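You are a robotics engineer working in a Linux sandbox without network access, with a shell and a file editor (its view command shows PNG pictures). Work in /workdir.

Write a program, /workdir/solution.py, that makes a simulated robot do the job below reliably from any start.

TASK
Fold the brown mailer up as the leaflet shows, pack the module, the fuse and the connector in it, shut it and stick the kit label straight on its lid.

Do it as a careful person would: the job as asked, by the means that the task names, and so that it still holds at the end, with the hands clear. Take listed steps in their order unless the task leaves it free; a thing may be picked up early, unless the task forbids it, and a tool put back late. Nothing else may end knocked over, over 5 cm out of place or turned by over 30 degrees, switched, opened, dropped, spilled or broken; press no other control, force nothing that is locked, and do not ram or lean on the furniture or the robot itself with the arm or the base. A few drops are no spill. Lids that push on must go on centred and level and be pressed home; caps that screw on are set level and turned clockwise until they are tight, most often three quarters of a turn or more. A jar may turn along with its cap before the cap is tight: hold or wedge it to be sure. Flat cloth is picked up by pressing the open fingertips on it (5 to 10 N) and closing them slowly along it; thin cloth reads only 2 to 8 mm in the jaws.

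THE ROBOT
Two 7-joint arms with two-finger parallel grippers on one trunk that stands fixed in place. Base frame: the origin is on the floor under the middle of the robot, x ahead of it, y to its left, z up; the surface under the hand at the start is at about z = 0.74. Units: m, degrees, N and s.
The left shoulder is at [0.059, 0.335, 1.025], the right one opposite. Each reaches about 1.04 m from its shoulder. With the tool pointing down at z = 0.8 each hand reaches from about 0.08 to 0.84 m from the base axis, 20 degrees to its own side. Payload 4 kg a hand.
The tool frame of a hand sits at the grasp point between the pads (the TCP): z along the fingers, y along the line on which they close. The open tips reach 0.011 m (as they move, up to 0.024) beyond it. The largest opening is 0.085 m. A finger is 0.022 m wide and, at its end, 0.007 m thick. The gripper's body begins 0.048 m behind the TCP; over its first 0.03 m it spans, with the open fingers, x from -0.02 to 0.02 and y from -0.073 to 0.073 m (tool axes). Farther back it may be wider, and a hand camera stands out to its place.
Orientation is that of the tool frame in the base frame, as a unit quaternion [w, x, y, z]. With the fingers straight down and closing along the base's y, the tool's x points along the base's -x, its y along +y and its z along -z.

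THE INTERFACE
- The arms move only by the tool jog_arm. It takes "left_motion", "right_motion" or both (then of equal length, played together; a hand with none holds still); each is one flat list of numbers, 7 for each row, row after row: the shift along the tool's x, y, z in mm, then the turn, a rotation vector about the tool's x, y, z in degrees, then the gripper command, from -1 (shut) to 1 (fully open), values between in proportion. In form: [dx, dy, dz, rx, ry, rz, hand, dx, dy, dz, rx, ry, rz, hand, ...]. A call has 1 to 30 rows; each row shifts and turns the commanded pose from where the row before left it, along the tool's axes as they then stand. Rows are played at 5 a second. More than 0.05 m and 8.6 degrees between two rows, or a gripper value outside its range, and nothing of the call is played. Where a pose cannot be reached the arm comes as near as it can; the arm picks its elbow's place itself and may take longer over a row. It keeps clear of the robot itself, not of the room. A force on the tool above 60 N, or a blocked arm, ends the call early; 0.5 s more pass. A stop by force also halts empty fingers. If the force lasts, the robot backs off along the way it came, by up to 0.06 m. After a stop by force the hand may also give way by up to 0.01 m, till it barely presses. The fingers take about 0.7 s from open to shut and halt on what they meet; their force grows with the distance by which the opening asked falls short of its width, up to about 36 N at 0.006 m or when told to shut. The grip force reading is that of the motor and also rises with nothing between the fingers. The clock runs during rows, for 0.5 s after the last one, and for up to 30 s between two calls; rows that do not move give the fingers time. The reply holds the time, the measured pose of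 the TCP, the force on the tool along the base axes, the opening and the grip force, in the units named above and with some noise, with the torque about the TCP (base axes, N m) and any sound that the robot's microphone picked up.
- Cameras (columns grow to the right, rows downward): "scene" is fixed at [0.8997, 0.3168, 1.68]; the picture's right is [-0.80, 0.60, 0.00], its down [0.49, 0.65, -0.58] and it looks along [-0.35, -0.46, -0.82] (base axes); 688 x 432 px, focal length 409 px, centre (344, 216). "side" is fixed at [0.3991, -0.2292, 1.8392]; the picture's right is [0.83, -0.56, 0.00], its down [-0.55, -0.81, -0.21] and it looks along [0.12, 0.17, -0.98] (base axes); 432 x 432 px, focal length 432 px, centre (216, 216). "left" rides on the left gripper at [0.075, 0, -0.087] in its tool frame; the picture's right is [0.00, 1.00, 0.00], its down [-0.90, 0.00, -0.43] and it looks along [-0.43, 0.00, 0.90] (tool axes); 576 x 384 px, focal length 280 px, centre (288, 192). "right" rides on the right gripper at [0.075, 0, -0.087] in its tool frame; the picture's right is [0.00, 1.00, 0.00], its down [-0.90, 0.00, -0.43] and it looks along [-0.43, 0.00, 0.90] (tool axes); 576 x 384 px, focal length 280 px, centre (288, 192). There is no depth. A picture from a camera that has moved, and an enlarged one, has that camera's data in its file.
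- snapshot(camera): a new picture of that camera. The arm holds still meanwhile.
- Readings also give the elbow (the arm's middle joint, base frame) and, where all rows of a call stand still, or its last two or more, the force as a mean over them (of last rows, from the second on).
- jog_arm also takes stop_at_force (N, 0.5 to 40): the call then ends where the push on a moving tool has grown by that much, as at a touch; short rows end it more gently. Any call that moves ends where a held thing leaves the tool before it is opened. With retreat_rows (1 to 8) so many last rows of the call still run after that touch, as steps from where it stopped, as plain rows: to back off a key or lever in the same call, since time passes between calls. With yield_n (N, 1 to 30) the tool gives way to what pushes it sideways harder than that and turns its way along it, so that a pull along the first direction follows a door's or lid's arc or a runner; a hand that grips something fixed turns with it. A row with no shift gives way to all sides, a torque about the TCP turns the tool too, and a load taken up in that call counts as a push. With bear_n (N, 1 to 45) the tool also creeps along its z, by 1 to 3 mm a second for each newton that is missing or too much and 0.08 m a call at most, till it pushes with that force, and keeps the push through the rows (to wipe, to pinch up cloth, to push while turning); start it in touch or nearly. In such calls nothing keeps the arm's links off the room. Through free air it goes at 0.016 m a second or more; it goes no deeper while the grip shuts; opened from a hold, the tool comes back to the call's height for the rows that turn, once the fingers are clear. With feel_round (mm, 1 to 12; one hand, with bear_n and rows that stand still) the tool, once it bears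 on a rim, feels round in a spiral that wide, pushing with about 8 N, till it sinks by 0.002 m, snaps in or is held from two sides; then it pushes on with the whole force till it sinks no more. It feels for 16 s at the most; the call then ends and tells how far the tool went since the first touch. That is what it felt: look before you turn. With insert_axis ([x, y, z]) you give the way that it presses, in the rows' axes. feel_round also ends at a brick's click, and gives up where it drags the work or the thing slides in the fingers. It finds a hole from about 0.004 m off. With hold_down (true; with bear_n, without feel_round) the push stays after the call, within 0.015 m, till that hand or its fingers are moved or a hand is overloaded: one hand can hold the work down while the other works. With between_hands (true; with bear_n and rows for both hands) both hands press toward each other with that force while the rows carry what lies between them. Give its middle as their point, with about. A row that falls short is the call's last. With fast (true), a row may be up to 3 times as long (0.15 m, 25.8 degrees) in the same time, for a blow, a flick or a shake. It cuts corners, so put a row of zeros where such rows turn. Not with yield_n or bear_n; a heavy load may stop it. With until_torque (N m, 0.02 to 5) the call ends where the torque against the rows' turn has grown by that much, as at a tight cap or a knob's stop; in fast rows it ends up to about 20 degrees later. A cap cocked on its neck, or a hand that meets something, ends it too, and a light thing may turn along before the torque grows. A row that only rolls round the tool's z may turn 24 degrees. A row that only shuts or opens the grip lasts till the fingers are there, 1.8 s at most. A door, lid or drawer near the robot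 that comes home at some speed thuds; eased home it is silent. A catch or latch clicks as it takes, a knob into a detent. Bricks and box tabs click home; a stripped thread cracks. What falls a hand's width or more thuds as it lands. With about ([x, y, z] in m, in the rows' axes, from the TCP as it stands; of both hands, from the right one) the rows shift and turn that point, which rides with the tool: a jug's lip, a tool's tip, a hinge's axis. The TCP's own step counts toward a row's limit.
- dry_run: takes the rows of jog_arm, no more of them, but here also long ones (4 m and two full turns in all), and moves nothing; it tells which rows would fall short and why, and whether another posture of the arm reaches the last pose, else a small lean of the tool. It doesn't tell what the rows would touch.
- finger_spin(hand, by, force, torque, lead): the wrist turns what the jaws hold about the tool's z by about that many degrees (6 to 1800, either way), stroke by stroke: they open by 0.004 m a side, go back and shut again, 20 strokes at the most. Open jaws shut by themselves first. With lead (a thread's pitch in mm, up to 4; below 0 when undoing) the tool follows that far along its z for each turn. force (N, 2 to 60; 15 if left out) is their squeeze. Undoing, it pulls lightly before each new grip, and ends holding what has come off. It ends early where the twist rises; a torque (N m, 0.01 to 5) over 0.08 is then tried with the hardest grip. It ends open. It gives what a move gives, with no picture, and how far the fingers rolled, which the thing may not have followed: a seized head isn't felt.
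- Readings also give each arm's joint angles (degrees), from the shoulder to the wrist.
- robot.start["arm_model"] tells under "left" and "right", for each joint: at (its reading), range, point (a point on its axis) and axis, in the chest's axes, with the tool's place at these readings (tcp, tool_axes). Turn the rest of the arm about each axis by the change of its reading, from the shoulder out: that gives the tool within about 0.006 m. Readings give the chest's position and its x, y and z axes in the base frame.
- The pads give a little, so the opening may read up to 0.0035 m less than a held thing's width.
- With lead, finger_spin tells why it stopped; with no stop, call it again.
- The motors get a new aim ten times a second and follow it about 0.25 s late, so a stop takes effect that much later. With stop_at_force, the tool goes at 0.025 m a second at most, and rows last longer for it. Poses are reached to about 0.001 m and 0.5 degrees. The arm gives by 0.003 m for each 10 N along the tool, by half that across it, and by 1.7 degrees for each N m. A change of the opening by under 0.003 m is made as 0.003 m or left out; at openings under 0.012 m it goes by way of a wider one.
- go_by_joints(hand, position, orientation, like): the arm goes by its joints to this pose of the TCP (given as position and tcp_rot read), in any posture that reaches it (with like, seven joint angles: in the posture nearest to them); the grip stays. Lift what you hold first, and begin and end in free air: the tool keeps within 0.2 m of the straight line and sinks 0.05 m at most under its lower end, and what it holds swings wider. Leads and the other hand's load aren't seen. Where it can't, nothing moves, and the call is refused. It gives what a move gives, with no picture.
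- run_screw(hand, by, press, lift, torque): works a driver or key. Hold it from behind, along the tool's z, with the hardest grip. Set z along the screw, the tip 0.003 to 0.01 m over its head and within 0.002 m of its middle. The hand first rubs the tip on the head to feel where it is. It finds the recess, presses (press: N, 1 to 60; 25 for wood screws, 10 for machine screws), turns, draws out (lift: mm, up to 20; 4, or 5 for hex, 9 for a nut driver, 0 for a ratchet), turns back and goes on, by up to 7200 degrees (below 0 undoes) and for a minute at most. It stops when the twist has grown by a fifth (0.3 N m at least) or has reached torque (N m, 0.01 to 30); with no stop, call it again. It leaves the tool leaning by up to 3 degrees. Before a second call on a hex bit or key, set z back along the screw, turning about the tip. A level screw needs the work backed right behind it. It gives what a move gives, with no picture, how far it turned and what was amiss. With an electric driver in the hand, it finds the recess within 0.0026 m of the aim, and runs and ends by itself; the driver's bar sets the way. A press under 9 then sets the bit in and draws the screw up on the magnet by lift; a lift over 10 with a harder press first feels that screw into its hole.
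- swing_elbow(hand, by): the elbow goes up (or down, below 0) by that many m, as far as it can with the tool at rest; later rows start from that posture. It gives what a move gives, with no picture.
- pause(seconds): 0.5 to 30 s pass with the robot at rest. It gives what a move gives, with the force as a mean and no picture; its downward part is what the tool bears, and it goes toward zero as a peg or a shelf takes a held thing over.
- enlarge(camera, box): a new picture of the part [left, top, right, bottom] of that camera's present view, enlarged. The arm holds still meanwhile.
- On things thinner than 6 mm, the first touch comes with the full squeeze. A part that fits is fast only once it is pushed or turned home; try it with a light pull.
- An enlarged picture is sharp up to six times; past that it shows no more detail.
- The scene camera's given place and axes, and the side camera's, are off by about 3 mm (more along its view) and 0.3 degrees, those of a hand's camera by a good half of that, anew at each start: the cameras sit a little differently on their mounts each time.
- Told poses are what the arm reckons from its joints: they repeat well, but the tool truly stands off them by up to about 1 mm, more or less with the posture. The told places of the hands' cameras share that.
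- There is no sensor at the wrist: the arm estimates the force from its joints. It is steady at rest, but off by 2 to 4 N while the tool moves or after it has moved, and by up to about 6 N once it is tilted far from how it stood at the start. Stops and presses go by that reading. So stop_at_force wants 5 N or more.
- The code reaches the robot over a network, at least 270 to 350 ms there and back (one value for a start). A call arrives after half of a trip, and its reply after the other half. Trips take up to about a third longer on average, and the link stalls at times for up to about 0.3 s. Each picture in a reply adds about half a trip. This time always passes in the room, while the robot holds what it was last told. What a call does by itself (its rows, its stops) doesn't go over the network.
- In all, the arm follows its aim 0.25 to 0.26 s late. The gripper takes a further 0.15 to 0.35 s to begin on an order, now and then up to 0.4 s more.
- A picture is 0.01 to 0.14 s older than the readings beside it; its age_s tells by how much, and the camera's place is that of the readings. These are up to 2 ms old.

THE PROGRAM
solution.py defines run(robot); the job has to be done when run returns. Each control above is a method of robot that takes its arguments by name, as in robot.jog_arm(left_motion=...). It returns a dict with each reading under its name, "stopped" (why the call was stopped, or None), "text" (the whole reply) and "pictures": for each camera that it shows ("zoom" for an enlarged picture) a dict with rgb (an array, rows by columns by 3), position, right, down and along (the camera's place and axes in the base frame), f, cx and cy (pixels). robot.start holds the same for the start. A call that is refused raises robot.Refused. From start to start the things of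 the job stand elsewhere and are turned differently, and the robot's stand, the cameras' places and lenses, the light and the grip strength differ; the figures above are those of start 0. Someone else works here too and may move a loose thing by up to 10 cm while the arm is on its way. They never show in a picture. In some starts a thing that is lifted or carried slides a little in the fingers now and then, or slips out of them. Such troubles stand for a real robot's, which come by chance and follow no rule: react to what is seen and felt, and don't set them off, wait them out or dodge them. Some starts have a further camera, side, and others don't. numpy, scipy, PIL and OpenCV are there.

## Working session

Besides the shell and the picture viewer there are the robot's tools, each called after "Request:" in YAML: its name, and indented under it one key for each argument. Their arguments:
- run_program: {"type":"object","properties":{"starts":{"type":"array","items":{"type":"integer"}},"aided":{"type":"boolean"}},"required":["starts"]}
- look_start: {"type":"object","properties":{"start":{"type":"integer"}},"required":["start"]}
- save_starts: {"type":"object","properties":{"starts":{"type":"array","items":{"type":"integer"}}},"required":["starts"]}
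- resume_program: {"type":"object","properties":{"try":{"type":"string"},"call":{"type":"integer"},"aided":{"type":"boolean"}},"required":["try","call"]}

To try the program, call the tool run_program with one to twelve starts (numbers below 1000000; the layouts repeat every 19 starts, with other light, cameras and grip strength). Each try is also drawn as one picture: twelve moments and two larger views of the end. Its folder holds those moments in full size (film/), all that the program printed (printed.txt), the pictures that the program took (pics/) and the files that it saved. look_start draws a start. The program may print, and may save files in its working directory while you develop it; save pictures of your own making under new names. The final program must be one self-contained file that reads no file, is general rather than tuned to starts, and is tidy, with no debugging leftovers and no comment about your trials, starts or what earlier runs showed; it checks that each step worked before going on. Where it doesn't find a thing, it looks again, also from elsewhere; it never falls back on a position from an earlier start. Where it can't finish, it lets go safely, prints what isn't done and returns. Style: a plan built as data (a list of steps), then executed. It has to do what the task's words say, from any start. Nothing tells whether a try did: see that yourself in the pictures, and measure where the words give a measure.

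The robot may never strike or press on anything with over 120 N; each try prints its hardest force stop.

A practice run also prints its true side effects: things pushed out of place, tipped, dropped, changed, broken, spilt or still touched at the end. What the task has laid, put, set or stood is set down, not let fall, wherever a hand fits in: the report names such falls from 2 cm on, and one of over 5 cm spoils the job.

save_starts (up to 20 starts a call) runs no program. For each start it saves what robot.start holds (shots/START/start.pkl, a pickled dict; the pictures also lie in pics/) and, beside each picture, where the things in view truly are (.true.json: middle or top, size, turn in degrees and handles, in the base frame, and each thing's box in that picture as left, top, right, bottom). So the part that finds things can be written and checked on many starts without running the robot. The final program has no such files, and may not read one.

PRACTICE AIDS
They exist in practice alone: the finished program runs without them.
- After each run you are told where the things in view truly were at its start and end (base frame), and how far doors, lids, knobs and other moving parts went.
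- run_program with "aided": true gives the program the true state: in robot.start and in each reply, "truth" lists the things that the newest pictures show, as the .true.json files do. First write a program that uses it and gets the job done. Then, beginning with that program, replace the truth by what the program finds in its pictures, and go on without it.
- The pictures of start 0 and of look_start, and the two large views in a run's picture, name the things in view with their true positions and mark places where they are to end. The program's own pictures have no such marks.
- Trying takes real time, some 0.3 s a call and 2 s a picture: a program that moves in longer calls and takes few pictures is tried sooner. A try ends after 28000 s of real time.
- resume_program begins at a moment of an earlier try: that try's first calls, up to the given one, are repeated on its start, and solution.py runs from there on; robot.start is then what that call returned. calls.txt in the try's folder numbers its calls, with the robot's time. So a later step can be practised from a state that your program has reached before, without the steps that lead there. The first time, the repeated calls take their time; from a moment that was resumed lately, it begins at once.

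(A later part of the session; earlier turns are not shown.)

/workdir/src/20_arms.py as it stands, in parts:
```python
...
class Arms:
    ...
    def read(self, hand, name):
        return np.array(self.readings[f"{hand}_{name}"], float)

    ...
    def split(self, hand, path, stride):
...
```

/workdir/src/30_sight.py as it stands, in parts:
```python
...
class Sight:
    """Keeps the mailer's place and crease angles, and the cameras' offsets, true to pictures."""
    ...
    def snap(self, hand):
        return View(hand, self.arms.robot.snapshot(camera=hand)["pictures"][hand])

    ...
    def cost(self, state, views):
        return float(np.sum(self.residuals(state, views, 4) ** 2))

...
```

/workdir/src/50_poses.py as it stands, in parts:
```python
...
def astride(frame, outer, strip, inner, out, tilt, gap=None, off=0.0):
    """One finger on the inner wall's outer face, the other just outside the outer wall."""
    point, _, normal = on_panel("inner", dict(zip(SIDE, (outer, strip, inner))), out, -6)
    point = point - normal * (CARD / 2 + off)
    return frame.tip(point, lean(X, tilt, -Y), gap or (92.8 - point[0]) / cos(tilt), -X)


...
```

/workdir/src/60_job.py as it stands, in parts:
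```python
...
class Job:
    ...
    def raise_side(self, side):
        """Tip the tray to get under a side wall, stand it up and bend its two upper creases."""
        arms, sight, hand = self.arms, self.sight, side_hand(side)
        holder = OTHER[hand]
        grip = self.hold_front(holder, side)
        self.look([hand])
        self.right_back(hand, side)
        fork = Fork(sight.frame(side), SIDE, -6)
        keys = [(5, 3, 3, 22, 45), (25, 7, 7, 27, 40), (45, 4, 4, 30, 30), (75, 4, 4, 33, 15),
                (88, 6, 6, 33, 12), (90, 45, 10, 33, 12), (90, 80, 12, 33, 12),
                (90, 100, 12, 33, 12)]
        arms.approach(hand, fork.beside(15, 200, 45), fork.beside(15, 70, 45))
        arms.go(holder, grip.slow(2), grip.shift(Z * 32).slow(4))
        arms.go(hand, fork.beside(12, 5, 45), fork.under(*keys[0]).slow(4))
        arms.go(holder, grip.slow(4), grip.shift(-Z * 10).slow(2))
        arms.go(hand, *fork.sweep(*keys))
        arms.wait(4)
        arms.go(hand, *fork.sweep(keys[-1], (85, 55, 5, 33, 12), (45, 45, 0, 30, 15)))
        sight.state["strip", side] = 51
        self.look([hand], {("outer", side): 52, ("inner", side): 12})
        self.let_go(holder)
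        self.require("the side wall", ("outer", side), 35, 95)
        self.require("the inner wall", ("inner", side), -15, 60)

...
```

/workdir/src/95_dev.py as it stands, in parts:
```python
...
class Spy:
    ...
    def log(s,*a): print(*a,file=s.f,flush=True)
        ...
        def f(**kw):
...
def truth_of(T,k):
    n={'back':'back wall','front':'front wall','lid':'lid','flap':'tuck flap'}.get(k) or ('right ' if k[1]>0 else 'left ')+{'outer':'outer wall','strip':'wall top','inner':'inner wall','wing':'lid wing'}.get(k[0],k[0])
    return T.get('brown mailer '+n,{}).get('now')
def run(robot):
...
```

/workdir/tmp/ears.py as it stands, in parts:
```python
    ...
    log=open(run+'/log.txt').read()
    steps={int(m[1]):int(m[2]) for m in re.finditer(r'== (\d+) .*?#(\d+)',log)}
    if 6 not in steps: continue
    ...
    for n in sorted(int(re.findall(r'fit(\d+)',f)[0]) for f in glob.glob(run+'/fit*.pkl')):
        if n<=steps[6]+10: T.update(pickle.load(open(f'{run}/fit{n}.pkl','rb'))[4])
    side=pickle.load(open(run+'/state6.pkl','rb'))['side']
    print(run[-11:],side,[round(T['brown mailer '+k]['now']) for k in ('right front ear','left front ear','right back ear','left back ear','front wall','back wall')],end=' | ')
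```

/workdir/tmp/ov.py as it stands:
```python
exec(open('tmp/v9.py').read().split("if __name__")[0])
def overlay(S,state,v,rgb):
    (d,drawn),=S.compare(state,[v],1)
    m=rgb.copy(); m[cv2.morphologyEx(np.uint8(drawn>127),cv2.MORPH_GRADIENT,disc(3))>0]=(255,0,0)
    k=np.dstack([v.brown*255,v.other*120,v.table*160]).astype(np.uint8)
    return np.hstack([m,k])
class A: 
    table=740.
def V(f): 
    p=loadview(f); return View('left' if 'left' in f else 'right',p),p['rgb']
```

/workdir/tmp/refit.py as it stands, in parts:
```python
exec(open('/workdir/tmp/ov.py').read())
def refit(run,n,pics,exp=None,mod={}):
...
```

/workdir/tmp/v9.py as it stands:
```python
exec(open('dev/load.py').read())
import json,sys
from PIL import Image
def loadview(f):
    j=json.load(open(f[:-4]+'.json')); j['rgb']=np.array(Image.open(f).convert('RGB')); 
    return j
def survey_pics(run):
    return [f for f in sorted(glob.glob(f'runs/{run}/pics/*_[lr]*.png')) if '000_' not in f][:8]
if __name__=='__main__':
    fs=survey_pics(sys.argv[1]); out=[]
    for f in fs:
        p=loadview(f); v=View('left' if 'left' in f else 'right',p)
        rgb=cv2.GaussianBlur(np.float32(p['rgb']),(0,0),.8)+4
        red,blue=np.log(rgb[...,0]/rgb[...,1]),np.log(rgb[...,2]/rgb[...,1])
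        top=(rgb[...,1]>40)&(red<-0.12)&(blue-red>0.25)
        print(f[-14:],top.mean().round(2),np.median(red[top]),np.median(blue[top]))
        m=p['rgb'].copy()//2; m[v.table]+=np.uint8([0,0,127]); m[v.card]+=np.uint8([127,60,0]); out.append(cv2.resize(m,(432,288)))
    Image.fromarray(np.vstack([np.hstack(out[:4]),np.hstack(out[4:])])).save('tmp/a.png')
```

```bash
cd /workdir && cat > tmp/fits.py <<'E'
exec(open('/workdir/tmp/ov.py').read())
import re
def short(k): return k[0].upper() if k in('back','lid','front') else 'T' if k=='flap' else ''.join(w[0] for w in k[0].split())+'+-'[k[1]<0]
def truth_of(T,k):
    n={'back':'back wall','front':'front wall','lid':'lid','flap':'tuck flap'}.get(k) or ('right ' if k[1]>0 else 'left ')+{'outer':'outer wall','strip':'wall top','inner':'inner wall','wing':'lid wing'}.get(k[0],k[0])
    return T.get('brown mailer '+n,{}).get('now')
def fits(run):
    snaps=[int(l.split()[0]) for l in open(f'{run}/calls.txt') if 'snapshot' in l]
    pics=sorted([f for f in glob.glob(f'{run}/pics/*_[lr]*.png') if '/000_' not in f],key=lambda f:int(f.split('/')[-1].split('_')[0]))
    assert len(snaps)==len(pics),(run,len(snaps),len(pics))
    step=None
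    for l in open(f'{run}/log.txt'):
        if m:=re.match(r'== (\d+)',l): step=int(m[1])
        if m:=re.match(r'  #(\d+) ([lr]{1,2}) \(',l):
            n=int(m[1]); i=snaps.index(n)+1
            yield step,n,pics[i-len(m[2]):i],pickle.load(open(f'{run}/fit{n}.pkl','rb'))
E
cat > tmp/gain.py <<'E'
exec(open('/workdir/tmp/fits.py').read())
from multiprocessing import Pool
cv2.setNumThreads(1)
def one(a):
    run,(step,n,pics,(before,loose,exp,s,T))=a
    vs=[V(f)[0] for f in pics]; S=Sight(A); c0=S.cost(s,vs); out=[]
    for key in exp:
        c,ang=min((S.cost({**s,key:a},vs),a) for a in range(-70,121,10))
        worst=S.cost({**s,key:before.get(key,0)},vs)
        out.append((run[-11:],step,n,short(key),round(s[key]),truth_of(T,key),ang,round(c0-c,1),round(worst-c0,1)))
    return out
if __name__=='__main__':
    jobs=[(r,f) for r in sorted(glob.glob('runs/085_start*')+glob.glob('runs/079_start*')) for f in fits(r) if f[3][2]]
    with Pool(2) as p: R=sum(p.map(one,jobs,4),[])
    pickle.dump(R,open('tmp/gain.pkl','wb'))
    for r in R:
        if r[7]>2: print(r)
    from collections import defaultdict
    G=defaultdict(list)
    for r in R: G[r[1],r[3]].append(r)
    for k in sorted(G): 
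        e=[r[4]-r[5] for r in G[k] if r[5] is not None]
        print(k,len(G[k]),'signal min/med',np.percentile([r[8] for r in G[k]],[0,50]).round(1),'err',np.percentile(e,[0,50,100]).round() if e else '')
E
time OMP_NUM_THREADS=1 python3 tmp/gain.py
```

```text
Traceback (most recent call last):
  File "/workdir/tmp/gain.py", line 13, in <module>
    jobs=[(r,f) for r in sorted(glob.glob('runs/085_start*')+glob.glob('runs/079_start*')) for f in fits(r) if f[3][2]]
                                                                                                    ~~~~^^^
  File "<string>", line 15, in fits
ValueError: 475 is not in list

real	0m0.719s
user	0m0.483s
sys	0m0.105s
```

```bash
cd /workdir; ls; wc -l src/*; cat src/30_sight.py
```

```text
build.sh
data
dev
exp
pics
runs
shots
solution.py
src
src_075
start0
tmp
  135 src/10_base.py
   64 src/15_blank.py
  190 src/20_arms.py
  290 src/30_sight.py
  127 src/40_room.py
  178 src/50_poses.py
  403 src/60_job.py
  299 src/70_pack.py
   25 src/80_plan.py
   22 src/90_run.py
   92 src/95_dev.py
 1825 total
# ---------------------------------------------------------------- sight

PARTS = {"module": (76, 42, 18), "fuse": (78, 22, 20), "connector": (68, 28, 22)}
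LABEL = np.array([90, 70])
GRIP = np.array([22, -24, 0])  # where the fingertips take it
FEEDER = 75  # the height at which the label lies on it
CELL = 5     # the grain of maps of the table
CORNER = np.array([50, -800])


def level_grid(height):
    x, y = np.meshgrid(np.arange(200) * CELL, np.arange(320) * CELL, indexing="ij")
    return np.dstack([x + CORNER[0], y + CORNER[1], np.full(x.shape, height)])


def disc(size):
    return cv2.getStructuringElement(cv2.MORPH_ELLIPSE, (size, size))


def opened(mask, size):
    return cv2.morphologyEx(mask.astype(np.uint8), cv2.MORPH_OPEN, disc(size))


class View:
    """A picture of a hand's camera, sorted into blue table, brown card and other things."""

    def __init__(self, hand, picture):
        self.hand = hand
        self.at = 1000 * np.array(picture["position"])
        self.axes = np.c_[picture["right"], picture["down"], picture["along"]]
        self.f, self.centre = picture["f"], np.array([picture["cx"], picture["cy"]]) - 0.5
        rgb = cv2.GaussianBlur(np.float32(picture["rgb"]), (0, 0), 0.8) + 4
        red, blue = np.log(rgb[..., 0] / rgb[..., 1]), np.log(rgb[..., 2] / rgb[..., 1])
        lit = rgb[..., 1] > 40
        if lit.mean() < 0.1:
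            raise Trouble("the table isn't in view")
        # Whatever the camera's colour cast, the table is the bluest of the big things.
        top = lit & (abs(blue - red - np.percentile((blue - red)[lit], 94)) < 0.1)
        red, blue = red - np.median(red[top]), blue - np.median(blue[top])
        self.warmth, self.light = red - blue, rgb[..., 1] / np.median(rgb[..., 1][top])
        self.table = (self.light > 0.3) & (abs(red) < 0.13) & (abs(blue) < 0.11)
        self.card = (self.light > 0.3) & (self.warmth > 0.58) & (self.warmth < 1.15)
        self.other = opened(~self.table & ~self.card, 5)
        self.known = np.float32(cv2.dilate(self.other, disc(5)) == 0)
        self.brown = np.clip((self.warmth - 0.2) / 0.42, 0, 1) * self.known

    def mounted(self, state):
        """The camera's place and axes, corrected for how it truly sits on the hand."""
        offset = np.array([state[self.hand, axis] for axis in range(6)], float)
        return self.at + self.axes @ offset[:3], self.axes @ rotation(offset[3:] / 6)

    def project(self, points, state):
        at, axes = self.mounted(state)
        seen = (points - at) @ axes
        return self.centre + self.f * seen[..., :2] / np.maximum(seen[..., 2:], 20)

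    def ground(self, pixels, height, state):
        """Where the rays through these pixels meet a level plane."""
        at, axes = self.mounted(state)
        rays = np.c_[(pixels - self.centre) / self.f, np.ones(len(pixels))] @ axes.T
        return at + rays * (height - at[2]) / np.minimum(rays[:, 2:], -0.05)

    def sample(self, image, points, state, outside=0):
        pixels = np.float32(self.project(points, state))
        return cv2.remap(np.float32(image), pixels, None, cv2.INTER_LINEAR, borderValue=outside)

    def mismatch(self, solids, state, shrink):
        """Per pixel of the shrunk picture, the solids' outline less the card that is seen."""
        size = np.array(self.known.shape[::-1]) // shrink
        canvas = np.zeros(2 * size[::-1], np.uint8)
        for solid in solids:
            corners = (self.project(solid, state) + 0.5) * 2 / shrink - 0.5
            cv2.fillConvexPoly(canvas, cv2.convexHull(np.int32(16 * corners)), 255, shift=4)
        drawn, known, brown = (cv2.resize(image, size, interpolation=cv2.INTER_AREA)
                               for image in (canvas, self.known, self.brown))
        return drawn * known / 255 - brown, drawn


class Sight:
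    """Keeps the mailer's place and crease angles, and the cameras' offsets, true to pictures."""

    PLACE = {"x": 50, "y": 50, "yaw": 30}
    MOUNTS = {(hand, axis): spread for hand in HANDS
              for axis, spread in enumerate([2, 2, 3, 1.2, 1.2, 1.2])}

    def __init__(self, arms):
        self.arms = arms
        self.state = {"x": 0, "y": 0, "yaw": 0}
        self.state.update({key: 0 for key in self.MOUNTS})
        self.loose = []  # the creases that keep drifting, and are fitted at each look
        self.parts = {}
        self.edge = 0    # the x of the table's near edge

    def frame(self, side=1, state=None):
        state = state or self.state
        return Frame([state["x"], state["y"], self.arms.table], state["yaw"], side)

    def angles(self, side=1):
        return {name: self.state.get(crease(name, side), 0) for name in PANELS}

    def snap(self, hand):
        return View(hand, self.arms.robot.snapshot(camera=hand)["pictures"][hand])

    def compare(self, state, views, shrink):
        frame = self.frame(state=state)
        solids = [frame.to_base(piece) for piece in pieces(state)]
        return [view.mismatch(solids, state, shrink) for view in views]

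    def residuals(self, state, views, shrink):
        return np.concatenate([cv2.GaussianBlur(wrong, (0, 0), 1.2).ravel()
                               for wrong, _ in self.compare(state, views, shrink)])

    def cost(self, state, views):
        return float(np.sum(self.residuals(state, views, 4) ** 2))

    def refine(self, state, views, spread, shrinks):
        """Gauss-Newton from coarse to fine; spread tells how far each value may be off."""
        keys, prior = list(spread), np.array([state.get(key, 0) for key in spread], float)
        values, weight = prior.copy(), 4 / np.array(list(spread.values()))

        def at(values):
            return {**state, **dict(zip(keys, values))}

        for shrink in shrinks:
            nudges = np.diag([shrink * (0.4 if key == "yaw" else 1) for key in keys])
            errors = self.residuals(at(values), views, shrink)
            slopes = np.array([(self.residuals(at(values + nudge), views, shrink)
                                - self.residuals(at(values - nudge), views, shrink))
                               / (2 * nudge.sum()) for nudge in nudges])
            pull = (weight / shrink) ** 2
            values -= np.linalg.solve(slopes @ slopes.T + np.diag(pull),
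                                      slopes @ errors + pull * (values - prior))
        return at(values)

    def search(self, state, views):
        """Try the mailer at every turn on the biggest patch of card."""
        patches = []
        for view in views:
            count, labels, stats, _ = cv2.connectedComponentsWithStats(opened(view.card, 7))
            rim = cv2.dilate(np.uint8(view.table), disc(9)) > 0
            if count > 1:
                best = 1 + np.argmax(np.bincount(labels[rim], minlength=count)[1:])
                pixels = np.argwhere(labels == best)[::20, ::-1]
                patches.append(view.ground(pixels, self.arms.table + 10, state))
        if not patches:
            raise Trouble("the mailer isn't in view")
        middle, own = np.median(np.vstack(patches), axis=0), np.vstack(pieces(state)).mean(0)
        tries = []
        for yaw in range(0, 360, 30):
            x, y, _ = middle - rotation(Z * yaw) @ own
            start = {**state, "x": x, "y": y, "yaw": yaw}
            tries.append(self.refine(start, views, self.PLACE, [16] * 4 + [8] * 4))
        return min(tries, key=lambda tried: self.cost(tried, views))

    def misfit(self, state, views):
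        """The share of the mailer's outline in the pictures that is off by over some pixels."""
        wrong = outline = 0
        for difference, drawn in self.compare(state, views, 2):
            near = cv2.dilate(drawn, disc(15)) > 0
            wrong += opened((abs(difference) > 0.6) & near, 3).sum()
            outline += (drawn > 0).sum()
        return wrong / outline if outline > 500 else 1

    def update(self, views, expected=None):
        """Fit the mailer to new pictures, with the creases that are to be checked at any angle."""
        expected = expected or {}
        spread = {**self.PLACE, **dict.fromkeys(self.loose, 4), **dict.fromkeys(expected, 20)}

        def fit(start):
            return self.refine(start, views, spread, [8, 8, 4, 4, 4, 2, 2, 1, 1])

        def scan(start):
            for key in list(expected) * 2:
                start = min(({**start, key: angle} for angle in range(-30, 121, 10)),
                            key=lambda state: self.cost(state, views))
            return start

        def better(old, start):
            new = fit(start)
            near = norm(self.frame(state=new).origin - self.frame().origin) < 150
            return new if near and self.cost(new, views) < 0.7 * self.cost(old, views) else old

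        hoped = {**self.state, **expected}
        best = fit(hoped)
        if expected and self.misfit(best, views) > 0.004:
            best = better(better(best, scan(self.state)), scan(hoped))
        if self.misfit(best, views) > 0.02:
            best = better(best, self.search(best, views))
        for _ in range(2):
            if expected and self.misfit(best, views) > 0.004:
                best = better(best, scan(best))
        if self.misfit(best, views) > 0.06:
            raise Trouble("the mailer doesn't look as it should")
        self.state = best
        self.parts.update(self.find_parts(views))

    def ground(self, view):
        """The pixels that show the table or the mailer."""
        (_, mailer), = self.compare(self.state, [view], 1)
        return view.table | (view.card & (mailer > 0))

    def islands(self, view, mask, ground):
        """The patches of a mask that lie whole in the picture, with ground all round them."""
        _, labels, stats, _ = cv2.connectedComponentsWithStats(opened(mask, 4))
        for index in np.flatnonzero((stats[:, 4] > 120) & (stats[:, 4] < 20000)):
            patch = np.uint8(ndimage.binary_fill_holes(labels == index))
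            ring = cv2.dilate(patch, disc(15)) > cv2.dilate(patch, disc(9))
            if ground[ring].mean() > 0.6 and patch.sum() == patch[2:-2, 2:-2].sum():
                points = view.ground(np.argwhere(patch)[:, ::-1], self.arms.table + 12, self.state)
                outline = cv2.convexHull(np.float32(points[:, :2]))
                middle, size, turn = cv2.minAreaRect(outline)
                frame = Frame([*middle, self.arms.table], turn + 90 * (size[1] > size[0]))
                if patch.sum() > 0.8 * cv2.contourArea(cv2.convexHull(cv2.findNonZero(patch))):
                    yield frame, max(size), min(size), view.light[patch > 0]

    def find_parts(self, views):
        """The parts in these pictures by name, each as a frame with its x along the part."""
        found = []
        for view in views:
            ground, seen = self.ground(view), []
            for frame, length, width, _ in self.islands(view, view.warmth > 1.15, ground):
                if 45 < length < 85 and 18 < width < 45:
                    seen.append(("connector", frame))
            grey = ~view.table & ((view.warmth < 0.6) | (view.light < 0.3) | (view.light > 1.5))
            for frame, length, width, light in self.islands(view, grey, ground):
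                dark = np.mean(light < 0.6 * np.percentile(light, 90)) if light.max() > 0.9 else 1
                if 62 < length < 98 and 35 < width < 62 and dark > 0.35:
                    seen.append(("module", frame))
                elif 55 < length < 95 and 16 < width < 38 and dark < 0.3:
                    seen.append(("fuse", frame))
            found += [(norm(frame.origin - view.at), name, frame) for name, frame in seen]
        return {name: frame for _, name, frame in sorted(found, key=lambda one: -one[0])}

    def find_edge(self, views):
        points = level_grid(self.arms.table)
        blue = sum(view.sample(opened(view.table, 5), points, self.state) for view in views) > 0.5
        self.edge = np.median([points[row.argmax(), 0, 0] for row in blue.T if row.sum() > 40])

    def spot_label(self, views):
        """Roughly where the white label lies on its dark feeder, which is towards its y."""
        points, layers = level_grid(self.arms.table + FEEDER), []
        for view in views:
            pixels = np.argwhere(view.light >= 0)[:, ::-1]
            ahead = view.ground(pixels, self.arms.table, self.state)[:, 0].reshape(view.light.shape)
            light = np.where((view.light < 0.3) | (ahead < self.edge), np.nan, view.light)
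            layers.append(view.sample(light.clip(0.6, 1.4), points, self.state, np.nan))
        mosaic = np.float32(np.ma.median(np.ma.masked_invalid(layers), axis=0).filled(1))
        patch = np.dstack(np.meshgrid(*[np.arange(-125, 126, CELL)] * 2, indexing="ij"))
        best = 0.55, None
        for yaw in range(0, 360, 6):
            x, y = np.moveaxis(patch @ rotation(Z * yaw)[:2, :2], -1, 0)
            label = (abs(x) < LABEL[0] / 2) & (abs(y) < LABEL[1] / 2)
            feeder = (abs(x) < 58) & (abs(y - 53) < 53)
            template = np.float32(np.where(label, 1, -0.7 * feeder))
            score = cv2.matchTemplate(mosaic, template, cv2.TM_CCOEFF_NORMED)
            if score.max() > best[0]:
                i, j = np.add(np.unravel_index(score.argmax(), score.shape), len(patch) // 2)
                best = score.max(), Frame(points[i, j], yaw)
        return best[1]

    def fit_label(self, view, guess, held=False):
        """Lay the label's rim on the edges of its white; tell its x, y and yaw off the guess."""
        corners = np.array([(1, 1), (-1, 1), (-1, -1), (1, -1), (1, 1)]) * LABEL / 2
        rim = np.array([np.c_[np.linspace(a, b, 44)[2:-2], np.zeros(40)]
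                        for a, b in zip(corners, corners[1:])]) - GRIP
        outward = np.array([Y, -X, -Y, X])[:, None]
        blank = cv2.morphologyEx(view.light, cv2.MORPH_CLOSE, disc(9)).clip(0.8, 1.8)

        def edges(change, band):
            x, y, yaw, roll, pitch = np.r_[change, 0, 0][:5]
            turn = rotation(np.array([roll, pitch, 0])) @ rotation(Z * yaw)
            inner, outer = (view.sample(blank, guess.to_base(points), self.state, 1)
                            for points in [GRIP + [x, y, 0] + (rim + k * outward) @ turn.T
                                           for k in (-band, band)])
            return -np.mean(inner - outer)

        def fit(change):
            for band in (6, 3, 1.5, 1):
                simplex = change + band * np.r_[[np.zeros(len(change))], np.eye(len(change))]
                change = minimize(edges, change, (band,), "Nelder-Mead",
                                  options={"initial_simplex": simplex, "xatol": 0.05}).x
            return change

        tilts = [-10, -30] if held else []  # a held label droops
        best = min((fit(np.array([x, y, yaw, *tilts], float)) for x in (-6, 6) for y in (-6, 6)
                    for yaw in (-8, 8)), key=lambda change: edges(change, 1))
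        if edges(best, 2) > -0.3:
            raise Trouble("the label isn't where it should be")
        return best[:3]
```

```bash
cd /workdir; cat src/60_job.py
```

```text
# ---------------------------------------------------------------- the steps

BACK_UP = {"back": 88, "lid": -3, "flap": 0, ("back ear", 1): -20, ("back ear", -1): -20}
FRONT_UP = {"front": 90, ("front ear", 1): -25, ("front ear", -1): -25}


class Job:
    """The steps of the job. Each looks before it acts, and raises Trouble if it didn't work."""

    def __init__(self, robot):
        self.arms = Arms(robot)
        self.sight = Sight(self.arms)
        self.room = self.label = None
        self.side = 1        # which way round the blank is laid for its first two folds
        self.grasp = None    # the hand that holds the label, and its swing
        self.pinned = False  # whether the label already sticks to the lid
        self.way_back = {}   # for a hand that carries something, the poses that put it back

    def recover(self, for_good):
        """Put back what is carried, let go of the mailer and get both hands up."""
        arms = self.arms
        keeps = None if for_good or self.grasp is None else self.grasp[0]
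        for hand in sorted(HANDS, key=lambda hand: 1.2 < arms.gap(hand) < 7):
            if hand == keeps:
                with suppress(Trouble):
                    arms.go(hand, arms.aim[hand].shift(Z * 60))
                continue
            if hand in self.way_back:
                with suppress(Trouble):
                    self.put_back(hand, *self.way_back.pop(hand))
            if arms.aim[hand].at[2] < arms.table + HIGH - 30:
                with suppress(Trouble):
                    arms.withdraw(hand, 50, max(30, arms.aim[hand].gap))
            with suppress(Trouble):
                self.rest(hand)

    def put_back(self, hand, over, *path):
        if norm(over.at[:2] - self.arms.aim[hand].at[:2]) > 30:
            self.arms.travel({hand: self.arms.above(hand, over).grip(over.gap)})
        self.arms.go(hand, over, *path)

    # ---- looking

    def rest(self, *hands):
        self.arms.travel({hand: self.arms.resting(hand) for hand in hands})

    def view(self, hand, target, camera=X, distance=HIGH):
        self.arms.travel({hand: self.arms.viewpoint(hand, target, camera, distance)})
        return self.sight.snap(hand)

    def look(self, hands, expected=None, at=(0, 0, 0)):
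        """Look at the mailer with these hands, each from its own side, and fit it anew."""
        middle = self.sight.frame().to_base(at)
        self.arms.travel({hand: self.arms.viewpoint(hand, middle + Y * 170 * OUTWARD[hand])
                          for hand in hands})
        self.sight.update([self.sight.snap(hand) for hand in hands], expected)

    def survey(self):
        """Find the mailer, the parts and the label, true the cameras and map the table."""
        arms, sight, views = self.arms, self.sight, []
        for x, tilt in ((400, 0), (560, 25)):
            arms.travel({hand: Pose(np.array([x, 240 * OUTWARD[hand], arms.table + 390]),
                                    lean(-X, tilt, X), OPEN) for hand in HANDS})
            views += [sight.snap(hand) for hand in HANDS]
        sight.state = sight.search(sight.state, views)
        for hand in HANDS:
            for camera in (Y, -Y):
                self.rest(OTHER[hand])
                views.append(self.view(hand, sight.frame().to_base(Y * 45), camera, 320))
        sight.update(views)
        sight.state = sight.refine(sight.state, views, {**sight.PLACE, **sight.MOUNTS}, [2, 2, 1])
        if sight.misfit(sight.state, views) > 0.01:
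            raise Trouble("the pictures of the mailer don't agree")
        sight.find_edge(views)
        self.label = sight.spot_label(views)
        for x, y in ((620, 300), (350, 380), (500, 150)):
            for hand in HANDS:
                if len(sight.parts) < len(PARTS) or self.label is None:
                    self.rest(OTHER[hand])
                    views.append(self.view(hand, np.array([x, y * OUTWARD[hand], arms.table])))
                    sight.parts, self.label = sight.find_parts(views), sight.spot_label(views)
        missing = [name for name in PARTS if name not in sight.parts] + ["label"] * (not self.label)
        if missing:
            raise Trouble("not found: " + ", ".join(missing))
        self.room = Room(arms, sight, views, self.label)

    # ---- making room and moving the mailer

    def cage(self, start, turn):
        """For each hand the notch and the camera's side that suit this turn of the blank."""
        middle, end = (Frame(start.origin, start.yaw + turn * k) for k in (0.5, 1))
        corner = max(([145, 68], [145, -68], [-145, 68], [-145, -68]),
                     key=lambda corner: (middle.axes[:2, :2] @ corner)[1])
        return {hand: min(((np.sign(corner) * OUTWARD[hand], camera) for camera in (1, -1)),
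                          key=lambda notch: max(abs(self.arms.roll(hand, in_notch(frame, *notch)))
                                                for frame in (start, middle, end)))
                for hand in HANDS}

    def plan_laying(self, side):
        start = self.sight.frame()
        turn = wrap(90 + 90 * side - start.yaw)
        grips = [(hand, in_notch(OWN, *notch)) for hand, notch in self.cage(start, turn).items()]
        cost, frames, taken = self.room.plan_slide(start, turn, {}, grips, wall_stances(side))
        return cost + abs(turn) / 60 + max(0, abs(turn) - 135), frames, taken

    def plan_turning(self, start):
        side = self.side
        grips = [(side_hand(-side), on_front(Frame([0, 0, 0], 0, side)))]
        return self.room.plan_slide(start, wrap(90 - start.yaw), {**BACK_UP, **FRONT_UP}, grips,
                                    tray_stances())

    def clear_way(self):
        """Put aside the parts that lie where the mailer or the hands will need to be."""
        self.rest(*HANDS)
        plans = {side: self.plan_laying(side) for side in (1, -1)}
        self.side = min(plans, key=lambda side: plans[side][0])
        _, frames, taken = plans[self.side]
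        self.put_aside(np.vstack([taken, self.plan_turning(frames[-1])[2]]))

    def put_aside(self, taken):
        """Move the parts that lie among these points."""
        names = [name for name in PARTS if self.room.crowds(taken, self.sight.parts[name].origin)]
        for name in names:
            self.park(name, taken, *self.pick(name))

    def park(self, name, taken, hand, tilt):
        spot = Frame(self.room.parking(name, taken, hand), self.sight.parts[name].yaw)
        self.set_down(hand, name, on_part(spot, tilt).shift(Z), 40)
        self.sight.parts[name] = spot

    def lay_sideways(self):
        """Turn the flat blank between both hands until its lid points to one side."""
        arms = self.arms
        self.look(HANDS)
        _, frames, taken = self.plan_laying(self.side)
        self.put_aside(taken)
        notches = self.cage(frames[0], wrap(frames[-1].yaw - frames[0].yaw))

        def caged(frame, play):
            return {hand: in_notch(frame, *notch, play) for hand, notch in notches.items()}

        arms.travel({hand: arms.above(hand, caged(frames[0], 6)[hand], 230) for hand in HANDS})
        self.glance(*HANDS)
        start = self.sight.frame()
        if norm(start.origin - frames[0].origin) > 8:
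            raise Trouble("the blank has been moved")
        arms.move({hand: [pose.shift(Z * 12).slow(2)] for hand, pose in caged(start, 6).items()})
        for hand in HANDS:
            arms.trim(hand)
        arms.move({hand: [caged(start, 6)[hand].slow(3), caged(start, 2.5)[hand].slow(3)]
                   + [caged(frame, 2.5)[hand].slow(2) for frame in frames[1:]] for hand in HANDS})
        arms.move({hand: [pose.shift(Z * 3).slow(3), pose.shift(Z * 40)]
                   for hand, pose in caged(frames[-1], 6).items()})
        self.check_moved(frames[-1], HANDS)

    def check_moved(self, goal, hands):
        self.sight.state.update(x=goal.origin[0], y=goal.origin[1], yaw=goal.yaw)
        self.look(hands)
        frame = self.sight.frame()
        if norm(frame.origin - goal.origin) > 20 or abs(wrap(frame.yaw - goal.yaw)) > 8:
            raise Trouble("the mailer didn't follow the hands")

    def turn_to_robot(self):
        """Lead the mailer round by its front wall until the lid is towards the robot."""
        hand = side_hand(-self.side)
        self.look(HANDS)
        _, frames, taken = self.plan_turning(self.sight.frame())
        self.put_aside(taken)
        self.hold_front(hand, self.side, 0)
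        if norm(self.sight.frame().origin - frames[0].origin) > 8:
            raise Trouble("the mailer has been moved")
        grip = on_front(Frame(Z * 0.5, 0, self.side))
        self.arms.go(hand, *[carried(grip, frame) for frame in frames])
        self.let_go(hand)
        self.check_moved(frames[-1], HANDS)

    # ---- holding

    def glance(self, *hands):
        """Fit the mailer anew from where the hands are, in case it has been moved."""
        self.sight.update([self.sight.snap(hand) for hand in hands])

    def hover(self, hand, pose_on):
        """Go over a pose that depends on the mailer's place, and see that place from there."""
        for _ in range(3):
            pose = pose_on()
            self.arms.travel({hand: self.arms.above(hand, pose).grip(OPEN)})
            self.glance(hand)
            if norm(pose_on().at - pose.at) < 15:
                return pose_on()
        raise Trouble("the mailer doesn't stay put")

    def let_go(self, hand):
        self.arms.withdraw(hand, 50, max(30, self.arms.aim[hand].gap))
        self.arms.travel({hand: self.arms.above(hand, self.arms.aim[hand])})

    def bear(self, hand, pose, force):
        """From just over a pose, go down on what is there and keep pushing on it."""
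        self.arms.go(hand, pose.shift(Z * 2).slow(2), pose.shift(-Z * 10).slow(4))
        self.arms.press(hand, force)

    def hold_floor(self, hand, stance, force):
        self.rest(OTHER[hand])
        pose = self.hover(hand, lambda: on_floor(self.sight.frame(self.side), *stance))
        self.arms.approach(hand, pose.shift(Z * 200), pose.shift(Z * 14))
        self.bear(hand, pose, force)

    def hold_front(self, hand, side, down=10):
        """Pinch the front wall far from the given end, set it upright and push it down."""
        arms = self.arms
        self.rest(OTHER[hand])
        pose = self.hover(hand, lambda: on_front(self.sight.frame(side),
                                                 self.sight.state["front"], 34))
        arms.approach(hand, pose.shift(Z * 50))
        shut = on_front(self.sight.frame(side), self.sight.state["front"])
        arms.go(hand, pose.slow(3), pose, shut.slow(6))
        if not 1.2 < arms.gap(hand) < 6:
            raise Trouble("the fingers missed the front wall")
        grip = on_front(self.sight.frame(side))
        arms.go(hand, grip.slow(3), grip.shift(-Z * down).slow(3))
        self.sight.state["front"] = 90
        return grip

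    # ---- folding

    def require(self, what, key, low, high):
        if not low <= self.sight.state[key] <= high:
            raise Trouble(f"{what} stands at {self.sight.state[key]:.0f} degrees")

    def overfold(self, hand, pose_at, start, top, back):
        """Bend a crease well past square and keep it there, since card springs back."""
        self.arms.go(hand, *[pose_at(angle) for angle in through([start, top], 6)])
        self.arms.settle(hand, pose_at(top))
        self.arms.wait(6)
        self.arms.go(hand, *[pose_at(angle) for angle in steps(top, back, 8)])

    def lift_edge(self, hand, fork, angles, pushes):
        """Raise a flat edge by the pad's friction until it stays high enough to get under."""
        arms = self.arms
        beside = fork.beside(6, 0, 7)
        arms.approach(hand, fork.beside(8, 200, 7), fork.beside(8, 10, 7))
        arms.go(hand, beside.shift(-Z * 4).slow(4), beside.shift(-Z * 4))
        fork.frame = fork.frame.shifted(Z * (arms.measured(hand).at - beside.at)[2])
        arms.go(hand, fork.beside(5, -1, 7).slow(2), fork.beside(-pushes[0], -1, 7).slow(4))
        shares = np.linspace(0, 1, 15)
        arms.go(hand, *[fork.rubbing(np.multiply(angles, share), push) for share, push in
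                        zip(shares, np.interp(shares, np.linspace(0, 1, len(pushes)), pushes))])
        arms.wait(3)
        arms.go(hand, *[fork.rubbing(np.multiply(angles, share), push)
                        for share, push in ((0.8, 0.7 * pushes[-1]), (0.6, 0), (0.45, -6))])

    def raise_back(self):
        arms, sight = self.arms, self.sight
        hand, holder = flat_hands(self.side)
        self.hold_floor(holder, (0, -32, -Y, 50, -X), 40)
        self.look([hand], at=(0, 60, 0))
        if sight.state.get("back", 0) < 30:
            fork = Fork(sight.frame(self.side), BACK, 0)
            self.lift_edge(hand, fork, (5, 28, 9), [4, 4])
            keys = [(0, 10, 0, 22, 38), (8, 20, 2, 22, 45), (30, 27, 2, 22, 20), (50, 27, 2, 22, 5),
                    (104, 27, 2, 22, 0)]
            arms.go(hand, fork.beside(8, 4.5, 38), fork.under(*keys[0]).slow(3), *fork.sweep(*keys))
            arms.wait(3)
            arms.go(hand, *fork.sweep(keys[-1], (55, 10, 2, 22, 0)))
            self.look([hand], {"back": 58}, (0, 120, 0))
            self.require("the back wall", "back", 30, 110)
        frame = sight.frame(self.side)

        def pushing(angle):
            axes = lean(Y, np.interp(angle, [90, 130], [45, 32]), Y)
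            return behind(frame, "back", {"back": angle}, 42, 0, axes)

        start, outward = min(50, sight.state["back"] - 5), frame.axes @ Y
        arms.approach(hand, pushing(start).shift(outward * 150 + Z * 150),
                      pushing(start).shift(outward * 100), pushing(start).shift(outward * 10))
        self.overfold(hand, pushing, start, 154, 80)
        arms.go(hand, pushing(80).shift(outward * 60), pushing(80).shift(outward * 120 + Z * 100))
        arms.withdraw(holder, 50)
        sight.state.update(BACK_UP)
        sight.loose = ["back"]
        self.look(HANDS, {"back": 88})
        self.require("the back wall", "back", 80, 100)

    def raise_front(self):
        arms, sight = self.arms, self.sight
        holder, hand = flat_hands(self.side)
        self.hold_floor(holder, (60, 13, X, 20, -Y), 50)
        self.look([hand], at=(0, -60, 0))
        frame = sight.frame(self.side)
        fork, wall = Fork(frame, FRONT, -28), sight.state.get("front", 0)
        if wall < 15:
            self.lift_edge(hand, Fork(frame, FRONT, 25), [42], [14, 14, 12, 7])
        else:
            arms.approach(hand, fork.beside(8, 200, 7), fork.beside(8, 30, 7))
        keys = [(15, 12, 38), (45, 12, 20), (90, 12, 5), (110, 12, 15), (137, 12, 35)]
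        arms.go(hand, fork.beside(8, 4.5, 38), fork.under(*keys[0]).slow(3), *fork.sweep(*keys))
        self.overfold(hand, lambda angle: fork.under(angle, 12, 35), 137, 152, 137)
        arms.go(hand, *fork.sweep(keys[4], keys[3], (75, 12, 10)))
        arms.withdraw(holder, 50)
        sight.state.update(FRONT_UP)
        self.look(HANDS, {"front": 90})
        self.require("the front wall", "front", 78, 100)

    def fold_ears(self, side):
        arms, sight, hand = self.arms, self.sight, side_hand(side)
        self.hold_front(OTHER[hand], side)
        self.look([hand])
        frame, angles = sight.frame(side), sight.angles(side)
        for name, across, swing in (("back ear", 76.5, -20), ("front ear", -76.5, 0)):
            def pushing(angle, off=0):
                axes = rotation(Z * swing) @ lean(X, 45, -Y)
                return behind(frame, name, {**angles, name: angle}, 42, across, axes, off)

            start, outward = pushing(-30, 10), frame.axes @ X
            arms.approach(hand, start.shift(outward * 30 + Z * 200),
                          start.shift(outward * 25 + Z * 10))
            arms.go(hand, start)
            self.overfold(hand, pushing, -30, 155, 80)
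            arms.go(hand, pushing(80).shift(outward * 50 + Z * 15))
        self.look([hand], {("back ear", side): 90, ("front ear", side): 90})
        self.let_go(OTHER[hand])
        for name in ("back ear", "front ear"):
            self.require(f"the {name}", (name, side), 65, 125)

    def right_back(self, hand, side):
        """Push the back wall upright by the flap, so that its ears stand no higher than the rim."""
        frame, angles = self.sight.frame(side), self.sight.angles()
        if angles["back"] + 0.7 * angles["lid"] > 84.5:
            return

        def pushing(angle, off=0):
            return behind(frame, "flap", {**angles, "back": angle}, 30, 45, lean(X, 35, X), off)

        start, end = pushing(angles["back"], 35), 97 - angles["lid"]
        self.arms.approach(hand, start.shift(Z * 50), start)
        self.arms.go(hand, *[pushing(angle) for angle in through([angles["back"], end], 4)])
        self.arms.wait(4)
        self.arms.go(hand, pushing(88).slow(4), pushing(88, 25), pushing(88, 25).back(50))
        self.look([hand], {"back": 89})

    def raise_side(self, side):
        """Tip the tray to get under a side wall, stand it up and bend its two upper creases."""
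        arms, sight, hand = self.arms, self.sight, side_hand(side)
        holder = OTHER[hand]
        grip = self.hold_front(holder, side)
        self.look([hand])
        self.right_back(hand, side)
        fork = Fork(sight.frame(side), SIDE, -6)
        keys = [(5, 3, 3, 22, 45), (25, 7, 7, 27, 40), (45, 4, 4, 30, 30), (75, 4, 4, 33, 15),
                (88, 6, 6, 33, 12), (90, 45, 10, 33, 12), (90, 80, 12, 33, 12),
                (90, 100, 12, 33, 12)]
        arms.approach(hand, fork.beside(15, 200, 45), fork.beside(15, 70, 45))
        arms.go(holder, grip.slow(2), grip.shift(Z * 32).slow(4))
        arms.go(hand, fork.beside(12, 5, 45), fork.under(*keys[0]).slow(4))
        arms.go(holder, grip.slow(4), grip.shift(-Z * 10).slow(2))
        arms.go(hand, *fork.sweep(*keys))
        arms.wait(4)
        arms.go(hand, *fork.sweep(keys[-1], (85, 55, 5, 33, 12), (45, 45, 0, 30, 15)))
        sight.state["strip", side] = 51
        self.look([hand], {("outer", side): 52, ("inner", side): 12})
        self.let_go(holder)
        self.require("the side wall", ("outer", side), 35, 95)
        self.require("the inner wall", ("inner", side), -15, 60)

    def roll_side(self, side):
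        """Roll a side wall in over the ears until its tabs click into the floor."""
        arms, sight, hand = self.arms, self.sight, side_hand(side)
        self.hold_front(OTHER[hand], side)
        self.look([hand], {key: sight.state[key] for key in (("outer", side), ("inner", side))})
        self.right_back(hand, side)
        frame, clicks = sight.frame(side), arms.clicks
        now = [sight.state[name, side] for name in SIDE]
        arms.approach(hand, astride(frame, *now, 30, 40, 60, 50).shift(Z * 60),
                      astride(frame, *now, 30, 40, 60, 50), astride(frame, *now, 30, 40, 60, 8))
        arms.go(hand, *[astride(frame, angle, 58, 15, 30, 40, 60) for angle in steps(45, 90, 5)])
        keys = [(90, 58, 15, 30, 40), (90, 90, 20, 32, 30), (90, 95, 45, 44, 12),
                (90, 92, 62, 48, 3), (90, 85, 80, 47, 0)]
        arms.go(hand, *[astride(frame, *key).slow(2) for key in through(keys, 9)])

        def on_wall(height, gap, x=87.4, y=-6):
            return frame.tip(np.array([x, y, height]), lean(X, 0, -Y)).grip(gap)

        arms.go(hand, on_wall(13, 6).slow(6), on_wall(6, 6).slow(4))
        for _ in range(4):
            arms.go(hand, on_wall(7, 26).slow(4),
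                    *[on_wall(z, 0) for z in (7, 8, 9, 10, 11, 12, 12)])
            if arms.gap(hand) < 11:
                break
        else:
            raise Trouble("the inner wall doesn't close up to the outer one")
        arms.go(hand, on_wall(0, 0).slow(6), on_wall(8, 0).slow(2), on_wall(8, 30).slow(5),
                on_wall(90, 30), on_wall(90, 0).slow(5))
        for y in (-6, -30, 22):
            over, home = on_wall(66, 0, 85.5, y), on_wall(48, 0, 85.5, y)
            arms.go(hand, over, home.slow(8), over.slow(3))
            if arms.clicks >= clicks + 2:
                break
        sight.state.update({(name, side): 90 for name in SIDE + ("front ear", "back ear")})
        self.look([hand], {("outer", side): 90, ("inner", side): 90})
        self.let_go(OTHER[hand])
        self.require("the side wall", ("outer", side), 82, 98)
        sight.state.update({"back": 89, ("outer", side): 90, ("inner", side): 90})
        sight.loose = ["lid"]
```

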